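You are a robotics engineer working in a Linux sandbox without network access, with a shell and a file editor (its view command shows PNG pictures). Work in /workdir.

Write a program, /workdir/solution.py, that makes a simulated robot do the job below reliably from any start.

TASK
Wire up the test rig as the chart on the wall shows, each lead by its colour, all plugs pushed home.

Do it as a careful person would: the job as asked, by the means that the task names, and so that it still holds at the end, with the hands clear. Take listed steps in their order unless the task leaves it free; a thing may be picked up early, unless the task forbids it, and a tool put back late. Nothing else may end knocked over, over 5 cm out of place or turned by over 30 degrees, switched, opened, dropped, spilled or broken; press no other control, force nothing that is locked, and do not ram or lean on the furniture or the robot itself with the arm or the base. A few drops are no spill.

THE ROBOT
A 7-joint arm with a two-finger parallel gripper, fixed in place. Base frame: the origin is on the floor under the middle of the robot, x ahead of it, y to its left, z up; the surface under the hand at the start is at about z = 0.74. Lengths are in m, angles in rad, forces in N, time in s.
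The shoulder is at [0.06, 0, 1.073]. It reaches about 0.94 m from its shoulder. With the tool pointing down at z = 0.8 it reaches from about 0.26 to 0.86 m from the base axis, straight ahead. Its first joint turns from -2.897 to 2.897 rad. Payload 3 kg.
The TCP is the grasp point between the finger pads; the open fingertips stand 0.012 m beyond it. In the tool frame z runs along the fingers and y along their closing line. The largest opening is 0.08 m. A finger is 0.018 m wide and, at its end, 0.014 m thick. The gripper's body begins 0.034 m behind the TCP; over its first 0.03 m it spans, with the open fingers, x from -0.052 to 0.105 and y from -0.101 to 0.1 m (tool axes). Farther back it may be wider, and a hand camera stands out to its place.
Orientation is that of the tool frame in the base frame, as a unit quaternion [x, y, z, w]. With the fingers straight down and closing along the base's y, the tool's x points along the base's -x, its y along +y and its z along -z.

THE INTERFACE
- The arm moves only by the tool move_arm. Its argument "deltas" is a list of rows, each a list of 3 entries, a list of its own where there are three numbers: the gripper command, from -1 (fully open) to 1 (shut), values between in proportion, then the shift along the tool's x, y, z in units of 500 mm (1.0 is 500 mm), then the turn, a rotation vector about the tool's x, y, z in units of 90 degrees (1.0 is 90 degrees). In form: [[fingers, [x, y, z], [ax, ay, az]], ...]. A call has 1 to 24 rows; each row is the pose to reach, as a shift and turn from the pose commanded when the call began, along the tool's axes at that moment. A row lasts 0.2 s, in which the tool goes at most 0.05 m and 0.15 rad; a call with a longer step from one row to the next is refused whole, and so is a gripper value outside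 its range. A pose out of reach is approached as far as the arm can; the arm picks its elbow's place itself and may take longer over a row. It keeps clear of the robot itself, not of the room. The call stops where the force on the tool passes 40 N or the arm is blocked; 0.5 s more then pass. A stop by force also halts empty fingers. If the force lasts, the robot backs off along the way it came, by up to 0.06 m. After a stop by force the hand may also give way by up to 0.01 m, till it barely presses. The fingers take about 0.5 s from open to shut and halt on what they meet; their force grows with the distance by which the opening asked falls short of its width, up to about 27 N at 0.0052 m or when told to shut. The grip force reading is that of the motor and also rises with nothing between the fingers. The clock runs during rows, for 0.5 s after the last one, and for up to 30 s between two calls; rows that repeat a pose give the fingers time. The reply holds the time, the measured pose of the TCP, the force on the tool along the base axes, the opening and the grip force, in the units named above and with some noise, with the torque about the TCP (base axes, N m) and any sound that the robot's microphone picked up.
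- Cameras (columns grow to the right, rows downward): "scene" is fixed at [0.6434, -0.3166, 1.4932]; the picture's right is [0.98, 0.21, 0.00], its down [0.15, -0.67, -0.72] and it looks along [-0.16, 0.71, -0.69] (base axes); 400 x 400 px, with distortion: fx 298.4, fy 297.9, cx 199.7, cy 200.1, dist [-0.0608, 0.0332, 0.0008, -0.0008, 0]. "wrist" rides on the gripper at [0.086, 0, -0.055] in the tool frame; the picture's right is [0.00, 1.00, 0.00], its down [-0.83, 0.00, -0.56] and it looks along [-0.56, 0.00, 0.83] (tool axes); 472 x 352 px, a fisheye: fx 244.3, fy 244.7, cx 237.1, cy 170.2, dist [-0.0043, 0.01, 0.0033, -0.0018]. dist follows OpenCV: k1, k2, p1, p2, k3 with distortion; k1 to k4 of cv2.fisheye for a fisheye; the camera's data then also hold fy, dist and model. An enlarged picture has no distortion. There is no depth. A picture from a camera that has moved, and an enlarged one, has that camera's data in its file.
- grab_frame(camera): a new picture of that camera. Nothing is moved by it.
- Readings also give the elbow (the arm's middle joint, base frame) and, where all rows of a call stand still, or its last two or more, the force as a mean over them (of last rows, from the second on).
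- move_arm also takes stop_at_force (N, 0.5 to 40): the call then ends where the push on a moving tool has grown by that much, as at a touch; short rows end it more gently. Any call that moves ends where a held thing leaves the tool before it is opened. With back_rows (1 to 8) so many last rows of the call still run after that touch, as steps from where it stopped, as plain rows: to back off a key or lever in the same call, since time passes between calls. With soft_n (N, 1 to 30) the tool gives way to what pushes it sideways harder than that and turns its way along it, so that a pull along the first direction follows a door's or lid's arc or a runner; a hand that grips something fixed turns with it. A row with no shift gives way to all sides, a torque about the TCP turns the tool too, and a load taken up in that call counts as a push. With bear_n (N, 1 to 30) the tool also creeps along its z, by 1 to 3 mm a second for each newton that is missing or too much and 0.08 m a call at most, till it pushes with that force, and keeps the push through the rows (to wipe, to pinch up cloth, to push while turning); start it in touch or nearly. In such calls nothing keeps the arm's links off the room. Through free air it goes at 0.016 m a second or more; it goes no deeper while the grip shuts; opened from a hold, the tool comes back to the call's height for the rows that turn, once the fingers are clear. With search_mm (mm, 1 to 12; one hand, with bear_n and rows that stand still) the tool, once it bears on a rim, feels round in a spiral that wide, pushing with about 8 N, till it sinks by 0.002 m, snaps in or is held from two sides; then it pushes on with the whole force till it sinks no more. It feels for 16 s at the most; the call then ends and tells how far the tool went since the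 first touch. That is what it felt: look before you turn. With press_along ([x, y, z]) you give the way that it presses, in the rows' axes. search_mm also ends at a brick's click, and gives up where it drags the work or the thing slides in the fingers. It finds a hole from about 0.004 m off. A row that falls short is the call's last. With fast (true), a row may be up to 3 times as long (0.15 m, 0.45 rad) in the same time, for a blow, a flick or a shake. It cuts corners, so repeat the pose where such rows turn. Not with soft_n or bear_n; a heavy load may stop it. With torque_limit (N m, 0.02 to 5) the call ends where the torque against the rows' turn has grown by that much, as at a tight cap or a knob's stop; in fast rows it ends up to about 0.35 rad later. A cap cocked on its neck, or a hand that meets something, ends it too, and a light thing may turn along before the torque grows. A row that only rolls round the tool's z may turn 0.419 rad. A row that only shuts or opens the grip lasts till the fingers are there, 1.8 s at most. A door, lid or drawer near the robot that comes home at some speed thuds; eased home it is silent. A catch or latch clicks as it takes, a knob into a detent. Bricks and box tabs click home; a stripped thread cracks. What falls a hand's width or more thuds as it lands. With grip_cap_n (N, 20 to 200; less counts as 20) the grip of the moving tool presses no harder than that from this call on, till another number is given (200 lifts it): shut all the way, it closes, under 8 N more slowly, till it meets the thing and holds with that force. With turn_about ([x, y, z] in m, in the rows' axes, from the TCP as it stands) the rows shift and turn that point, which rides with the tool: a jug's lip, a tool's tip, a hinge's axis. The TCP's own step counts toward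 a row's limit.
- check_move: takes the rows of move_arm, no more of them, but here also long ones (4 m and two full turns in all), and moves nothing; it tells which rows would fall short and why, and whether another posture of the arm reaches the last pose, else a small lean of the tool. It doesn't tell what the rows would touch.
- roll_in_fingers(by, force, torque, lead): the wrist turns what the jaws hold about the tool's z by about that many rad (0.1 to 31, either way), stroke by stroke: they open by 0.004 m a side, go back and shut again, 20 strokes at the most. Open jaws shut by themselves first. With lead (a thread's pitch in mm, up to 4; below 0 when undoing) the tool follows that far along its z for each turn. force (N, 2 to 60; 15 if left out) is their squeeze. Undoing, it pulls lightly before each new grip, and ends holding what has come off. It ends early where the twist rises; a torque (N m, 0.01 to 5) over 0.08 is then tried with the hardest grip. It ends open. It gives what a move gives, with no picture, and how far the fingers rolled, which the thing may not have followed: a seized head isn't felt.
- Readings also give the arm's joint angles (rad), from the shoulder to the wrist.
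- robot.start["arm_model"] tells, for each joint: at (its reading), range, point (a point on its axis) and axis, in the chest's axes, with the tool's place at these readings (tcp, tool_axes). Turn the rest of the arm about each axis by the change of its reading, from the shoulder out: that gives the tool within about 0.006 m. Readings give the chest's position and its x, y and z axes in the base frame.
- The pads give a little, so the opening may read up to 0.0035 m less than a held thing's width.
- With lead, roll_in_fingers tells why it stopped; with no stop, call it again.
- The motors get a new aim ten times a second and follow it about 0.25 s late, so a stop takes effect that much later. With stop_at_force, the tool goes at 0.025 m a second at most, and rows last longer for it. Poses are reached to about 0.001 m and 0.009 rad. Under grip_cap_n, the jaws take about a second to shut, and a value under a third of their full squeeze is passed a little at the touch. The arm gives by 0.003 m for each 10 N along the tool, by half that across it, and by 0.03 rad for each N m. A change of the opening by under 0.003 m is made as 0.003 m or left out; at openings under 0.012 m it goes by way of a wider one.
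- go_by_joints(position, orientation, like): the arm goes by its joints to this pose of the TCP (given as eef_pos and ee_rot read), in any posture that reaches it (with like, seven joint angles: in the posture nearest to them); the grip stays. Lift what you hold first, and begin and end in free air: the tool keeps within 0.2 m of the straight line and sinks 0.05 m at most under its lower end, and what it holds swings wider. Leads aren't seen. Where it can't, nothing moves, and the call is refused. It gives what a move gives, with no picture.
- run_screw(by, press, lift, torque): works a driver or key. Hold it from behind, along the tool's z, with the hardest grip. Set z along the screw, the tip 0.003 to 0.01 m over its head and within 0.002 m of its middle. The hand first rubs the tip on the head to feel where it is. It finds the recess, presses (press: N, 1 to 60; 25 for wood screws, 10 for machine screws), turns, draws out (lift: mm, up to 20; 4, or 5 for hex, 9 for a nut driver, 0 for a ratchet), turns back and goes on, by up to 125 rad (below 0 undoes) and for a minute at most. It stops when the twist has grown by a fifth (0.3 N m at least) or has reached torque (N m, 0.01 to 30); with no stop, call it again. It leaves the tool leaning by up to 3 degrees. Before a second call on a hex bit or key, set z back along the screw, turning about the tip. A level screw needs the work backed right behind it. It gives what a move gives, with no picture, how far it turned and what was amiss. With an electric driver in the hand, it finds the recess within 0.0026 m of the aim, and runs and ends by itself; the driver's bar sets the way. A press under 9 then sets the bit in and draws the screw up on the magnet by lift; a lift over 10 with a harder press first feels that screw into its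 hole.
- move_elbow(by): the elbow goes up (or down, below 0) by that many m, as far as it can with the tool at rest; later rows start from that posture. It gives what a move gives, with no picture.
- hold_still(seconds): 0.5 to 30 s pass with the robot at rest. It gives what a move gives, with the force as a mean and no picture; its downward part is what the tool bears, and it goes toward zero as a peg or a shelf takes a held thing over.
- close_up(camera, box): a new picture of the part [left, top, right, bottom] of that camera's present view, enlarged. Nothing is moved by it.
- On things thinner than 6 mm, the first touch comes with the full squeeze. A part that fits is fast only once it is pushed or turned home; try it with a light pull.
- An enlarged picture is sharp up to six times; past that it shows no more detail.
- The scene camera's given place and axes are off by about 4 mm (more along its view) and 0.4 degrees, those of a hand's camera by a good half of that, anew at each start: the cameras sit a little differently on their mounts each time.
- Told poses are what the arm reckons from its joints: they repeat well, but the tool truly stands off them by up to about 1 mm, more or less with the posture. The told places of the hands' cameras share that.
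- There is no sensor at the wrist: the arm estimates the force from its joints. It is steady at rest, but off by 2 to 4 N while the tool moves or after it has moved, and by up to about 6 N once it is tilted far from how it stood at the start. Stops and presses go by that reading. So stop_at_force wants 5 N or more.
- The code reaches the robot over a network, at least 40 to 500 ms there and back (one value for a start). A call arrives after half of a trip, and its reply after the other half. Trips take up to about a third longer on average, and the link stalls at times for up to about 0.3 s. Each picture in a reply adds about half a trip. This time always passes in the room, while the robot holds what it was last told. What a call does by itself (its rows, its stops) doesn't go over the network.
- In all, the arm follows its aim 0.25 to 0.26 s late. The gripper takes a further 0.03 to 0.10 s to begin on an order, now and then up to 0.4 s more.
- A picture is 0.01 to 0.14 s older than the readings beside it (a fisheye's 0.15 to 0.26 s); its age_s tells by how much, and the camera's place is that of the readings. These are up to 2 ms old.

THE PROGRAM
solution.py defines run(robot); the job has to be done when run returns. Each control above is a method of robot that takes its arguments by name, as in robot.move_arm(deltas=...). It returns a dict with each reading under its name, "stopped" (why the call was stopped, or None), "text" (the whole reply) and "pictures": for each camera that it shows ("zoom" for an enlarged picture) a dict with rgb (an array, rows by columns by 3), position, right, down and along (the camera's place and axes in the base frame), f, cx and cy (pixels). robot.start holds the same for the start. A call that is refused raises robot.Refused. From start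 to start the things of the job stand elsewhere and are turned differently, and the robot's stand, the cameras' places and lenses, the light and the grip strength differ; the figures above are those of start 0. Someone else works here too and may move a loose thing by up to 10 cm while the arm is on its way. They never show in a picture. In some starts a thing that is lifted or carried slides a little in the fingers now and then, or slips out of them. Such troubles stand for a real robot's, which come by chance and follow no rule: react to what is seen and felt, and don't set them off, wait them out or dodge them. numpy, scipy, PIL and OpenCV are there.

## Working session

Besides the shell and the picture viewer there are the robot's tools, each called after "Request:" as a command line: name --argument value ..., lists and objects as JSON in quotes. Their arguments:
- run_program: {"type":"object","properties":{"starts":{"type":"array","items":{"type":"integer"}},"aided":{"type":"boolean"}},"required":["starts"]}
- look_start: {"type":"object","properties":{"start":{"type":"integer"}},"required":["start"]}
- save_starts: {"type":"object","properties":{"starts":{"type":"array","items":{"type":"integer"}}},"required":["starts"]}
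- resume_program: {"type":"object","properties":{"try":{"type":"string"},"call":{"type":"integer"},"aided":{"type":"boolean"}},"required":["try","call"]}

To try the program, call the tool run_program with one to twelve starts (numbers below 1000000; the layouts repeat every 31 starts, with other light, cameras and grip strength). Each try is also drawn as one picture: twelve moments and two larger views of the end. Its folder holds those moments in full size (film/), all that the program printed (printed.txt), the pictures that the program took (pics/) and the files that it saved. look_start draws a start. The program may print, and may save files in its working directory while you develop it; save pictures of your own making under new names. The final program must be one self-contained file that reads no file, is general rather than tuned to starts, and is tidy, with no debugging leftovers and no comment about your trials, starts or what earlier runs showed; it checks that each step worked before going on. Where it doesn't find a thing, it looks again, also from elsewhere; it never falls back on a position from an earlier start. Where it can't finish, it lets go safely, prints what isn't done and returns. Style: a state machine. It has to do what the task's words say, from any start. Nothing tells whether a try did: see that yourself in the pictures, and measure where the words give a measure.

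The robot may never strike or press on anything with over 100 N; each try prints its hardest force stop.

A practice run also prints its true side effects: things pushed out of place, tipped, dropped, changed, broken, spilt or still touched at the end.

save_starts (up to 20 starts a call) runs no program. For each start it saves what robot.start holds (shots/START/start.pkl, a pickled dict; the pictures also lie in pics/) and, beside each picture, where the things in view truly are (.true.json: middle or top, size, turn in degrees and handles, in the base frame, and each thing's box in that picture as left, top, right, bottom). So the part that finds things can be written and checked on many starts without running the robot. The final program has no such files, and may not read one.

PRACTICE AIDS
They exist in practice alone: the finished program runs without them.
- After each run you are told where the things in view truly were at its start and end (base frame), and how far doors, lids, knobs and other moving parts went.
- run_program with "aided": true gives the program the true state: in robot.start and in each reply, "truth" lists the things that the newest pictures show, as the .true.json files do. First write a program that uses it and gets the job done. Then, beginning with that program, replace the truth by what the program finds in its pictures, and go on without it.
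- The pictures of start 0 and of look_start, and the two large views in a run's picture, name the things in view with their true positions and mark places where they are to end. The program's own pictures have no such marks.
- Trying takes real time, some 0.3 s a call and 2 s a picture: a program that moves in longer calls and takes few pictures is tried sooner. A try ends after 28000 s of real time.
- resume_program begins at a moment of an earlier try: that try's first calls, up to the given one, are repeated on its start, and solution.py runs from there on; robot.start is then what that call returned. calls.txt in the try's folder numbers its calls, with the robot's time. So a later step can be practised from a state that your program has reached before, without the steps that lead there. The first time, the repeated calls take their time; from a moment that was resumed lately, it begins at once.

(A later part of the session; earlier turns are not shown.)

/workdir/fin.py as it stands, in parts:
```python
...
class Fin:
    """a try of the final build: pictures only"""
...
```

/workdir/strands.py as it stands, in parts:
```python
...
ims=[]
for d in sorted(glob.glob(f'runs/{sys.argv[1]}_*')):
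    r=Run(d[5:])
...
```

Request:
run_program --starts '[301,302,303,304,305,306,307,308,309,310,311,312]'

```text
start 301: the program ran to its end; ended at 648 s after 533 calls; force stops 0; side effects: none; picture: runs/036_start301/film.png
truly, at the start (base frame, m): green lead middle [0.284, 0.513, 0.742]; green plug middle [0.295, 0.62, 0.745], turned -20.0 degrees; green plug middle [0.344, 0.602, 0.745], turned -20.0 degrees; purple lead middle [0.356, 0.358, 0.743]; purple plug middle [0.369, 0.465, 0.745], turned -20.0 degrees; purple plug middle [0.413, 0.447, 0.746], turned -18.0 degrees; orange lead middle [0.412, 0.362, 0.743]; orange plug middle [0.476, 0.447, 0.745], turned -51.0 degrees; orange plug middle [0.509, 0.407, 0.745], turned -52.0 degrees; red lead middle [0.469, 0.378, 0.744]; red plug middle [0.555, 0.432, 0.745], turned -69.0 degrees; red plug middle [0.574, 0.384, 0.745], turned -68.0 degrees; yellow lead middle [0.516, 0.18, 0.742]; yellow plug middle [0.574, 0.27, 0.745], turned -47.0 degrees; yellow plug middle [0.61, 0.232, 0.745], turned -47.0 degrees; blue lead middle [0.552, 0.079, 0.742]
truly, at the end (base frame, m): green lead middle [0.422, 0.445, 0.752]; green plug middle [0.444, 0.564, 0.763], turned -45.0 degrees; green plug middle [0.543, 0.465, 0.763], turned -45.0 degrees; purple lead middle [0.329, 0.535, 0.755]; purple plug middle [0.37, 0.638, 0.763], turned -45.0 degrees; purple plug middle [0.415, 0.592, 0.763], turned -44.0 degrees; orange lead middle [0.574, 0.294, 0.752]; orange plug middle [0.599, 0.408, 0.763], turned -45.0 degrees; orange plug middle [0.695, 0.312, 0.763], turned -45.0 degrees; red lead middle [0.457, 0.411, 0.752]; red plug middle [0.493, 0.514, 0.763], turned -45.0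 degrees; red plug middle [0.571, 0.436, 0.763], turned -45.0 degrees; yellow lead middle [0.614, 0.25, 0.751]; yellow plug middle [0.647, 0.36, 0.763], turned -45.0 degrees; yellow plug middle [0.723, 0.283, 0.763], turned -45.0 degrees; blue lead middle [0.764, 0.1, 0.753]
orange lead: it didn't come away freely
All plugs are home.

start 302: the program ran to its end; ended at 673 s after 503 calls; force stops 0; side effects: none; picture: runs/036_start302/film.png
truly, at the start (base frame, m): green lead middle [0.118, 0.394, 0.742]; green plug middle [0.148, 0.499, 0.746], turned -28.0 degrees; green plug middle [0.195, 0.47, 0.745], turned -32.0 degrees; purple lead middle [0.137, 0.485, 0.742]; purple plug middle [0.213, 0.56, 0.745], turned -59.0 degrees; purple plug middle [0.24, 0.516, 0.745], turned -59.0 degrees; orange lead middle [0.298, 0.452, 0.742]; orange plug middle [0.375, 0.527, 0.745], turned -60.0 degrees; orange plug middle [0.401, 0.481, 0.745], turned -60.0 degrees; red lead middle [0.373, 0.299, 0.744]; red plug middle [0.388, 0.408, 0.745], turned -20.0 degrees; red plug middle [0.414, 0.388, 0.746], turned -6.0 degrees; yellow lead middle [0.448, 0.3, 0.744]; yellow plug middle [0.52, 0.377, 0.745], turned -59.0 degrees; yellow plug middle [0.55, 0.335, 0.745], turned -58.0 degrees; blue lead middle [0.516, 0.206, 0.742]
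truly, at the end (base frame, m): green lead middle [0.282, 0.515, 0.753]; green plug middle [0.302, 0.635, 0.763], turned -45.0 degrees; green plug middle [0.401, 0.536, 0.763], turned -45.0 degrees; purple lead middle [0.177, 0.614, 0.752]; purple plug middle [0.229, 0.708, 0.763], turned -45.0 degrees; purple plug middle [0.274, 0.663, 0.763], turned -45.0 degrees; orange lead middle [0.435, 0.361, 0.753]; orange plug middle [0.458, 0.479, 0.763], turned -45.0 degrees; orange plug middle [0.554, 0.382, 0.763], turned -45.0 degrees; red lead middle [0.319, 0.474, 0.751]; red plug middle [0.351, 0.585, 0.763], turned -45.0 degrees; red plug middle [0.429, 0.507, 0.763], turned -45.0 degrees; yellow lead middle [0.469, 0.325, 0.752]; yellow plug middle [0.506, 0.431, 0.763], turned -45.0 degrees; yellow plug middle [0.582, 0.354, 0.763], turned -45.0 degrees; blue lead middle [0.622, 0.172, 0.752]
All plugs are home.

start 303: the program ran to its end; ended at 893 s after 580 calls; force stops 0; side effects: none; picture: runs/036_start303/film.png
truly, at the start (base frame, m): green lead middle [0.277, 0.479, 0.742]; green plug middle [0.318, 0.578, 0.745], turned -37.0 degrees; green plug middle [0.36, 0.547, 0.745], turned -37.0 degrees; purple lead middle [0.318, 0.417, 0.742]; purple plug middle [0.383, 0.502, 0.745], turned -52.0 degrees; purple plug middle [0.415, 0.461, 0.745], turned -52.0 degrees; orange lead middle [0.437, 0.275, 0.742]; orange plug middle [0.445, 0.382, 0.745], turned -19.0 degrees; orange plug middle [0.494, 0.365, 0.745], turned -19.0 degrees; red lead middle [0.56, 0.244, 0.744]; red plug middle [0.57, 0.353, 0.745], turned -17.0 degrees; red plug middle [0.612, 0.332, 0.745], turned -14.0 degrees; yellow lead middle [0.606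, 0.196, 0.743]; yellow plug middle [0.664, 0.276, 0.746], turned -55.0 degrees; yellow plug middle [0.703, 0.252, 0.745], turned -50.0 degrees; blue lead middle [0.639, 0.122, 0.743]
truly, at the end (base frame, m): green lead middle [0.423, 0.444, 0.751]; green plug middle [0.444, 0.564, 0.763], turned -45.0 degrees; green plug middle [0.543, 0.465, 0.763], turned -45.0 degrees; purple lead middle [0.319, 0.543, 0.752]; purple plug middle [0.37, 0.638, 0.763], turned -45.0 degrees; purple plug middle [0.416, 0.592, 0.763], turned -45.0 degrees; orange lead middle [0.577, 0.29, 0.751]; orange plug middle [0.599, 0.408, 0.763], turned -45.0 degrees; orange plug middle [0.695, 0.312, 0.763], turned -45.0 degrees; red lead middle [0.471, 0.395, 0.755]; red plug middle [0.493, 0.514, 0.764], turned -44.0 degrees; red plug middle [0.57, 0.436, 0.763], turned -45.0 degrees; yellow lead middle [0.612, 0.253, 0.755]; yellow plug middle [0.647, 0.36, 0.763], turned -45.0 degrees; yellow plug middle [0.723, 0.283, 0.763], turned -45.0 degrees; blue lead middle [0.772, 0.094, 0.752]
red lead: the fingers can't get at the plug
red lead: the fingers can't get at the plug
yellow lead: the fingers didn't get the plug alone
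All plugs are home.

start 304: the program ran to its end; ended at 776 s after 506 calls; force stops 0; side effects: none; picture: runs/036_start304/film.png
truly, at the start (base frame, m): green lead middle [0.25, 0.623, 0.742]; green plug middle [0.278, 0.727, 0.745], turned -29.0 degrees; green plug middle [0.323, 0.702, 0.745], turned -29.0 degrees; purple lead middle [0.406, 0.465, 0.742]; purple plug middle [0.455, 0.561, 0.745], turned -41.0 degrees; purple plug middle [0.494, 0.527, 0.745], turned -41.0 degrees; orange lead middle [0.482, 0.402, 0.742]; orange plug middle [0.526, 0.501, 0.745], turned -36.0 degrees; orange plug middle [0.565, 0.467, 0.745], turned -38.0 degrees; red lead middle [0.411, 0.327, 0.744]; red plug middle [0.45, 0.429, 0.745], turned -34.0 degrees; red plug middle [0.488, 0.398, 0.746], turned -31.0 degrees; yellow lead middle [0.505, 0.337, 0.742]; yellow plug middle [0.593, 0.404, 0.745], turned -81.0 degrees; yellow plug middle [0.601, 0.353, 0.745], turned -81.0 degrees; blue lead middle [0.577, 0.176, 0.742]
truly, at the end (base frame, m): green lead middle [0.388, 0.55, 0.752]; green plug middle [0.409, 0.67, 0.763], turned -45.0 degrees; green plug middle [0.508, 0.571, 0.763], turned -45.0 degrees; purple lead middle [0.286, 0.647, 0.751]; purple plug middle [0.335, 0.744, 0.763], turned -45.0 degrees; purple plug middle [0.38, 0.698, 0.763], turned -45.0 degrees; orange lead middle [0.542, 0.395, 0.752]; orange plug middle [0.564, 0.514, 0.763], turned -45.0 degrees; orange plug middle [0.66, 0.418, 0.763], turned -45.0 degrees; red lead middle [0.425, 0.51, 0.752]; red plug middle [0.457, 0.62, 0.763], turned -45.0 degrees; red plug middle [0.535, 0.542, 0.763], turned -45.0 degrees; yellow lead middle [0.592, 0.346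, 0.751]; yellow plug middle [0.612, 0.466, 0.763], turned -44.0 degrees; yellow plug middle [0.688, 0.389, 0.763], turned -45.0 degrees; blue lead middle [0.728, 0.207, 0.752]
All plugs are home.

start 305: the program ran to its end; ended at 617 s after 478 calls; force stops 0; side effects: none; picture: runs/036_start305/film.png
truly, at the start (base frame, m): green lead middle [0.2, 0.528, 0.742]; green plug middle [0.287, 0.592, 0.745], turned -67.0 degrees; green plug middle [0.303, 0.552, 0.745], turned -62.0 degrees; purple lead middle [0.282, 0.437, 0.743]; purple plug middle [0.357, 0.513, 0.746], turned -58.0 degrees; purple plug middle [0.385, 0.47, 0.745], turned -59.0 degrees; orange lead middle [0.374, 0.53, 0.742]; orange plug middle [0.47, 0.579, 0.745], turned -77.0 degrees; orange plug middle [0.48, 0.528, 0.745], turned -78.0 degrees; red lead middle [0.505, 0.379, 0.742]; red plug middle [0.522, 0.484, 0.745], turned -23.0 degrees; red plug middle [0.57, 0.463, 0.745], turned -23.0 degrees; yellow lead middle [0.578, 0.314, 0.742]; yellow plug middle [0.662, 0.38, 0.745], turned -66.0 degrees; yellow plug middle [0.683, 0.333, 0.745], turned -66.0 degrees; blue lead middle [0.567, 0.213, 0.742]
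truly, at the end (base frame, m): green lead middle [0.423, 0.515, 0.753]; green plug middle [0.444, 0.635, 0.763], turned -45.0 degrees; green plug middle [0.543, 0.536, 0.763], turned -45.0 degrees; purple lead middle [0.319, 0.613, 0.752]; purple plug middle [0.37, 0.708, 0.763], turned -45.0 degrees; purple plug middle [0.416, 0.663, 0.763], turned -45.0 degrees; orange lead middle [0.577, 0.361, 0.753]; orange plug middle [0.599, 0.479, 0.763], turned -45.0 degrees; orange plug middle [0.695, 0.382, 0.763], turned -45.0 degrees; red lead middle [0.46, 0.475, 0.751]; red plug middle [0.493, 0.585, 0.763], turned -45.0 degrees; red plug middle [0.571, 0.507, 0.763], turned -45.0 degrees; yellow lead middle [0.614, 0.321, 0.751]; yellow plug middle [0.647, 0.43, 0.763], turned -45.0 degrees; yellow plug middle [0.723, 0.354, 0.763], turned -45.0 degrees; blue lead middle [0.764, 0.171, 0.752]
All plugs are home.

start 306: the program ran to its end; ended at 744 s after 514 calls; force stops 0; side effects: none; picture: runs/036_start306/film.png
truly, at the start (base frame, m): green lead middle [0.274, 0.551, 0.742]; green plug middle [0.318, 0.653, 0.745], turned -36.0 degrees; green plug middle [0.356, 0.615, 0.745], turned -33.0 degrees; purple lead middle [0.31, 0.446, 0.742]; purple plug middle [0.363, 0.534, 0.745], turned -45.0 degrees; purple plug middle [0.403, 0.505, 0.745], turned -47.0 degrees; orange lead middle [0.327, 0.354, 0.744]; orange plug middle [0.392, 0.441, 0.745], turned -51.0 degrees; orange plug middle [0.418, 0.401, 0.745], turned -48.0 degrees; red lead middle [0.397, 0.326, 0.744]; red plug middle [0.485, 0.378, 0.746], turned -78.0 degrees; red plug middle [0.508, 0.331, 0.745], turned -74.0 degrees; yellow lead middle [0.589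, 0.253, 0.745]; yellow plug middle [0.646, 0.34, 0.745], turned -49.0 degrees; yellow plug middle [0.68, 0.301, 0.745], turned -49.0 degrees; blue lead middle [0.596, 0.176, 0.742]
truly, at the end (base frame, m): green lead middle [0.387, 0.48, 0.751]; green plug middle [0.409, 0.599, 0.763], turned -45.0 degrees; green plug middle [0.507, 0.5, 0.763], turned -45.0 degrees; purple lead middle [0.283, 0.579, 0.752]; purple plug middle [0.335, 0.673, 0.763], turned -45.0 degrees; purple plug middle [0.38, 0.628, 0.763], turned -45.0 degrees; orange lead middle [0.539, 0.328, 0.752]; orange plug middle [0.564, 0.443, 0.763], turned -45.0 degrees; orange plug middle [0.66, 0.347, 0.763], turned -45.0 degrees; red lead middle [0.422, 0.443, 0.755]; red plug middle [0.535, 0.472, 0.763], turned 135.0 degrees; red plug middle [0.457, 0.549, 0.763], turned 135.0 degrees; yellow lead middle [0.581, 0.286, 0.752]; yellow plug middle [0.612, 0.395, 0.763], turned -45.0 degrees; yellow plug middle [0.688, 0.319, 0.763], turned -45.0 degrees; blue lead middle [0.729, 0.136, 0.753]
red lead: the fingers can't get at the plug
All plugs are home.

start 307: the program ran to its end; ended at 718 s after 493 calls; force stops 0; side effects: none; picture: runs/036_start307/film.png
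truly, at the start (base frame, m): green lead middle [0.179, 0.641, 0.742]; green plug middle [0.269, 0.7, 0.745], turned -71.0 degrees; green plug middle [0.286, 0.651, 0.745], turned -71.0 degrees; purple lead middle [0.349, 0.486, 0.742]; purple plug middle [0.411, 0.574, 0.745], turned -50.0 degrees; purple plug middle [0.445, 0.534, 0.745], turned -50.0 degrees; orange lead middle [0.269, 0.552, 0.742]; orange plug middle [0.331, 0.639, 0.745], turned -50.0 degrees; orange plug middle [0.365, 0.599, 0.745], turned -50.0 degrees; red lead middle [0.375, 0.303, 0.742]; red plug middle [0.379, 0.41, 0.745], turned -16.0 degrees; red plug middle [0.429, 0.395, 0.745], turned -16.0 degrees; yellow lead middle [0.453, 0.297, 0.742]; yellow plug middle [0.5, 0.393, 0.745], turned -40.0 degrees; yellow plug middle [0.539, 0.359, 0.745], turned -40.0 degrees; blue lead middle [0.478, 0.178, 0.742]
truly, at the end (base frame, m): green lead middle [0.317, 0.551, 0.752]; green plug middle [0.338, 0.67, 0.763], turned -45.0 degrees; green plug middle [0.437, 0.571, 0.763], turned -45.0 degrees; purple lead middle [0.213, 0.649, 0.752]; purple plug middle [0.264, 0.744, 0.763], turned -45.0 degrees; purple plug middle [0.309, 0.698, 0.763], turned -45.0 degrees; orange lead middle [0.472, 0.395, 0.753]; orange plug middle [0.493, 0.514, 0.763], turned -45.0 degrees; orange plug middle [0.589, 0.418, 0.763], turned -45.0 degrees; red lead middle [0.355, 0.51, 0.752]; red plug middle [0.387, 0.62, 0.763], turned -45.0 degrees; red plug middle [0.464, 0.542, 0.763], turned -45.0 degrees; yellow lead middle [0.508, 0.356, 0.751]; yellow plug middle [0.541, 0.466, 0.763], turned -45.0 degrees; yellow plug middle [0.617, 0.389, 0.763], turned -45.0 degrees; blue lead middle [0.658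, 0.207, 0.753]
All plugs are home.

start 308: the program ran to its end; ended at 653 s after 488 calls; force stops 0; side effects: none; picture: runs/036_start308/film.png
truly, at the start (base frame, m): green lead middle [0.598, 0.274, 0.742]; green plug middle [0.705, 0.27, 0.745], turned -106.0 degrees; green plug middle [0.691, 0.22, 0.745], turned -106.0 degrees; purple lead middle [0.633, 0.101, 0.742]; purple plug middle [0.732, 0.144, 0.745], turned -80.0 degrees; purple plug middle [0.739, 0.094, 0.745], turned -80.0 degrees; orange lead middle [0.609, 0.073, 0.744]; orange plug middle [0.714, 0.054, 0.746], turned -113.0 degrees; orange plug middle [0.693, 0.009, 0.745], turned -114.0 degrees; red lead middle [0.612, -0.086, 0.742]; red plug middle [0.71, -0.043, 0.745], turned -80.0 degrees; red plug middle [0.719, -0.094, 0.745], turned -80.0 degrees; yellow lead middle [0.562, -0.166, 0.742]; yellow plug middle [0.66, -0.146, 0.745], turned -101.0 degrees; yellow plug middle [0.67, -0.198, 0.745], turned -92.0 degrees; blue lead middle [0.484, -0.163, 0.743]
truly, at the end (base frame, m): green lead middle [0.663, 0.115, 0.751]; green plug middle [0.763, 0.185, 0.763], turned -90.0 degrees; green plug middle [0.763, 0.045, 0.763], turned -90.0 degrees; purple lead middle [0.659, 0.258, 0.752]; purple plug middle [0.763, 0.289, 0.763], turned -90.0 degrees; purple plug middle [0.763, 0.225, 0.763], turned -90.0 degrees; orange lead middle [0.663, -0.104, 0.753]; orange plug middle [0.762, -0.035, 0.763], turned -90.0 degrees; orange plug middle [0.762, -0.171, 0.763], turned -90.0 degrees; red lead middle [0.661, 0.061, 0.752]; red plug middle [0.762, 0.115, 0.763], turned -90.0 degrees; red plug middle [0.762, 0.005, 0.763], turned -90.0 degrees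; yellow lead middle [0.661, -0.156, 0.751]; yellow plug middle [0.762, -0.103, 0.763], turned -90.0 degrees; yellow plug middle [0.762, -0.211, 0.763], turned -90.0 degrees; blue lead middle [0.661, -0.369, 0.753]
All plugs are home.

start 309: the program ran to its end; ended at 707 s after 524 calls; force stops 0; side effects: none; picture: runs/036_start309/film.png
truly, at the start (base frame, m): green lead middle [0.241, 0.67, 0.742]; green plug middle [0.33, 0.731, 0.745], turned -70.0 degrees; green plug middle [0.348, 0.682, 0.745], turned -70.0 degrees; purple lead middle [0.346, 0.469, 0.742]; purple plug middle [0.336, 0.576, 0.745], turned -9.0 degrees; purple plug middle [0.388, 0.568, 0.745], turned -9.0 degrees; orange lead middle [0.437, 0.425, 0.742]; orange plug middle [0.433, 0.532, 0.745], turned -12.0 degrees; orange plug middle [0.484, 0.521, 0.745], turned -12.0 degrees; red lead middle [0.475, 0.316, 0.742]; red plug middle [0.481, 0.423, 0.745], turned -17.0 degrees; red plug middle [0.53, 0.408, 0.745], turned -17.0 degrees; yellow lead middle [0.532, 0.378, 0.744]; yellow plug middle [0.574, 0.477, 0.745], turned -66.0 degrees; yellow plug middle [0.595, 0.43, 0.745], turned -66.0 degrees; blue lead middle [0.57, 0.174, 0.742]
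truly, at the end (base frame, m): green lead middle [0.388, 0.55, 0.752]; green plug middle [0.409, 0.67, 0.763], turned -44.0 degrees; green plug middle [0.507, 0.571, 0.763], turned -45.0 degrees; purple lead middle [0.283, 0.649, 0.751]; purple plug middle [0.335, 0.744, 0.763], turned -45.0 degrees; purple plug middle [0.38, 0.698, 0.763], turned -45.0 degrees; orange lead middle [0.542, 0.396, 0.752]; orange plug middle [0.564, 0.514, 0.763], turned -45.0 degrees; orange plug middle [0.66, 0.418, 0.763], turned -45.0 degrees; red lead middle [0.424, 0.511, 0.752]; red plug middle [0.457, 0.62, 0.763], turned -45.0 degrees; red plug middle [0.535, 0.542, 0.763], turned -45.0 degrees; yellow lead middle [0.608, 0.345, 0.752]; yellow plug middle [0.612, 0.466, 0.763], turned -45.0 degrees; yellow plug middle [0.688, 0.389, 0.763], turned -45.0 degrees; blue lead middle [0.729, 0.206, 0.753]
purple lead: a plug isn't home
All plugs are home.

start 310: the program ran to its end; ended at 592 s after 499 calls; force stops 0; side effects: none; picture: runs/036_start310/film.png
truly, at the start (base frame, m): green lead middle [0.204, 0.539, 0.744]; green plug middle [0.272, 0.622, 0.745], turned -53.0 degrees; green plug middle [0.303, 0.58, 0.746], turned -53.0 degrees; purple lead middle [0.277, 0.557, 0.742]; purple plug middle [0.37, 0.611, 0.745], turned -74.0 degrees; purple plug middle [0.385, 0.561, 0.745], turned -74.0 degrees; orange lead middle [0.333, 0.367, 0.742]; orange plug middle [0.404, 0.447, 0.745], turned -56.0 degrees; orange plug middle [0.433, 0.404, 0.745], turned -56.0 degrees; red lead middle [0.431, 0.357, 0.742]; red plug middle [0.499, 0.442, 0.745], turned -60.0 degrees; red plug middle [0.525, 0.397, 0.745], turned -60.0 degrees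; yellow lead middle [0.525, 0.31, 0.742]; yellow plug middle [0.621, 0.356, 0.745], turned -79.0 degrees; yellow plug middle [0.631, 0.305, 0.745], turned -79.0 degrees; blue lead middle [0.67, 0.165, 0.742]
truly, at the end (base frame, m): green lead middle [0.388, 0.48, 0.751]; green plug middle [0.409, 0.599, 0.763], turned -45.0 degrees; green plug middle [0.507, 0.5, 0.763], turned -45.0 degrees; purple lead middle [0.284, 0.578, 0.752]; purple plug middle [0.335, 0.673, 0.763], turned -45.0 degrees; purple plug middle [0.38, 0.628, 0.763], turned -45.0 degrees; orange lead middle [0.541, 0.325, 0.752]; orange plug middle [0.564, 0.443, 0.763], turned -45.0 degrees; orange plug middle [0.66, 0.347, 0.763], turned -45.0 degrees; red lead middle [0.432, 0.434, 0.752]; red plug middle [0.458, 0.549, 0.763], turned -45.0 degrees; red plug middle [0.535, 0.471, 0.763], turned -45.0 degrees; yellow lead middle [0.579, 0.285, 0.751]; yellow plug middle [0.612, 0.395, 0.763], turned -45.0 degrees; yellow plug middle [0.688, 0.319, 0.763], turned -45.0 degrees; blue lead middle [0.729, 0.136, 0.752]
All plugs are home.

start 311: the program ran to its end; ended at 767 s after 542 calls; force stops 0; side effects: none; picture: runs/036_start311/film.png
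truly, at the start (base frame, m): green lead middle [0.061, 0.534, 0.742]; green plug middle [0.129, 0.617, 0.745], turned -53.0 degrees; green plug middle [0.16, 0.575, 0.745], turned -53.0 degrees; purple lead middle [0.211, 0.611, 0.742]; purple plug middle [0.243, 0.717, 0.745], turned -40.0 degrees; purple plug middle [0.283, 0.684, 0.745], turned -40.0 degrees; orange lead middle [0.306, 0.468, 0.742]; orange plug middle [0.341, 0.567, 0.745], turned -29.0 degrees; orange plug middle [0.387, 0.541, 0.745], turned -29.0 degrees; red lead middle [0.368, 0.378, 0.742]; red plug middle [0.365, 0.485, 0.745], turned -12.0 degrees; red plug middle [0.416, 0.474, 0.745], turned -12.0 degrees; yellow lead middle [0.425, 0.409, 0.742]; yellow plug middle [0.466, 0.506, 0.745], turned -76.0 degrees; yellow plug middle [0.479, 0.456, 0.745], turned -76.0 degrees; blue lead middle [0.521, 0.233, 0.742]
truly, at the end (base frame, m): green lead middle [0.281, 0.586, 0.752]; green plug middle [0.302, 0.705, 0.763], turned -45.0 degrees; green plug middle [0.401, 0.606, 0.763], turned -45.0 degrees; purple lead middle [0.19, 0.674, 0.752]; purple plug middle [0.229, 0.779, 0.763], turned -45.0 degrees; purple plug middle [0.274, 0.734, 0.763], turned -45.0 degrees; orange lead middle [0.432, 0.435, 0.752]; orange plug middle [0.457, 0.549, 0.763], turned -45.0 degrees; orange plug middle [0.553, 0.453, 0.763], turned -45.0 degrees; red lead middle [0.319, 0.545, 0.752]; red plug middle [0.351, 0.656, 0.763], turned -45.0 degrees; red plug middle [0.429, 0.578, 0.763], turned -45.0 degrees; yellow lead middle [0.505, 0.377, 0.751]; yellow plug middle [0.505, 0.501, 0.763], turned -45.0 degrees; yellow plug middle [0.582, 0.425, 0.763], turned -45.0 degrees; blue lead middle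 [0.623, 0.241, 0.752]
All plugs are home.

start 312: the program ran to its end; ended at 596 s after 486 calls; force stops 0; side effects: none; picture: runs/036_start312/film.png
truly, at the start (base frame, m): green lead middle [0.213, 0.586, 0.742]; green plug middle [0.294, 0.657, 0.745], turned -63.0 degrees; green plug middle [0.318, 0.611, 0.745], turned -63.0 degrees; purple lead middle [0.328, 0.523, 0.742]; purple plug middle [0.395, 0.607, 0.745], turned -53.0 degrees; purple plug middle [0.426, 0.565, 0.745], turned -53.0 degrees; orange lead middle [0.414, 0.468, 0.742]; orange plug middle [0.505, 0.523, 0.745], turned -73.0 degrees; orange plug middle [0.521, 0.474, 0.745], turned -73.0 degrees; red lead middle [0.51, 0.347, 0.742]; red plug middle [0.556, 0.443, 0.745], turned -40.0 degrees; red plug middle [0.596, 0.41, 0.745], turned -40.0 degrees; yellow lead middle [0.437, 0.254, 0.743]; yellow plug middle [0.501, 0.341, 0.746], turned -51.0 degrees; yellow plug middle [0.532, 0.299, 0.745], turned -50.0 degrees; blue lead middle [0.569, 0.258, 0.742]
truly, at the end (base frame, m): green lead middle [0.423, 0.515, 0.753]; green plug middle [0.444, 0.635, 0.763], turned -45.0 degrees; green plug middle [0.543, 0.536, 0.763], turned -45.0 degrees; purple lead middle [0.319, 0.613, 0.752]; purple plug middle [0.37, 0.708, 0.763], turned -45.0 degrees; purple plug middle [0.416, 0.663, 0.763], turned -45.0 degrees; orange lead middle [0.577, 0.361, 0.751]; orange plug middle [0.599, 0.479, 0.763], turned -45.0 degrees; orange plug middle [0.695, 0.382, 0.763], turned -45.0 degrees; red lead middle [0.461, 0.474, 0.751]; red plug middle [0.493, 0.585, 0.763], turned -45.0 degrees; red plug middle [0.571, 0.507, 0.763], turned -45.0 degrees; yellow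 lead middle [0.614, 0.32, 0.752]; yellow plug middle [0.647, 0.43, 0.763], turned -45.0 degrees; yellow plug middle [0.723, 0.354, 0.763], turned -45.0 degrees; blue lead middle [0.764, 0.171, 0.753]
All plugs are home.
```

```bash
cd /workdir; cat > finends.py <<'E'
from fin import *
rows=[]
for d in sorted(glob.glob(f'runs/{sys.argv[1]}_*')):
    f=Fin(d[5:]); ims=[]
    for p in f.files[-14:][::-1]:
        im=cv2.imread(p); h,w=im.shape[:2]; ims.append(cv2.resize(im[h//6:-h//6,w//6:-w//6][::-1,::-1],(112,100),interpolation=cv2.INTER_AREA))
    row=np.hstack(ims); row=np.clip(row*(100/row.mean()),0,255).astype(np.uint8); cv2.putText(row,d[14:],(2,96),0,.5,(255,255,255),2); rows.append(row)
cv2.imwrite('v/a.png',np.vstack(rows))
E
rm -f v/a.png; python3 finends.py 036
```

```text
(no output)
```

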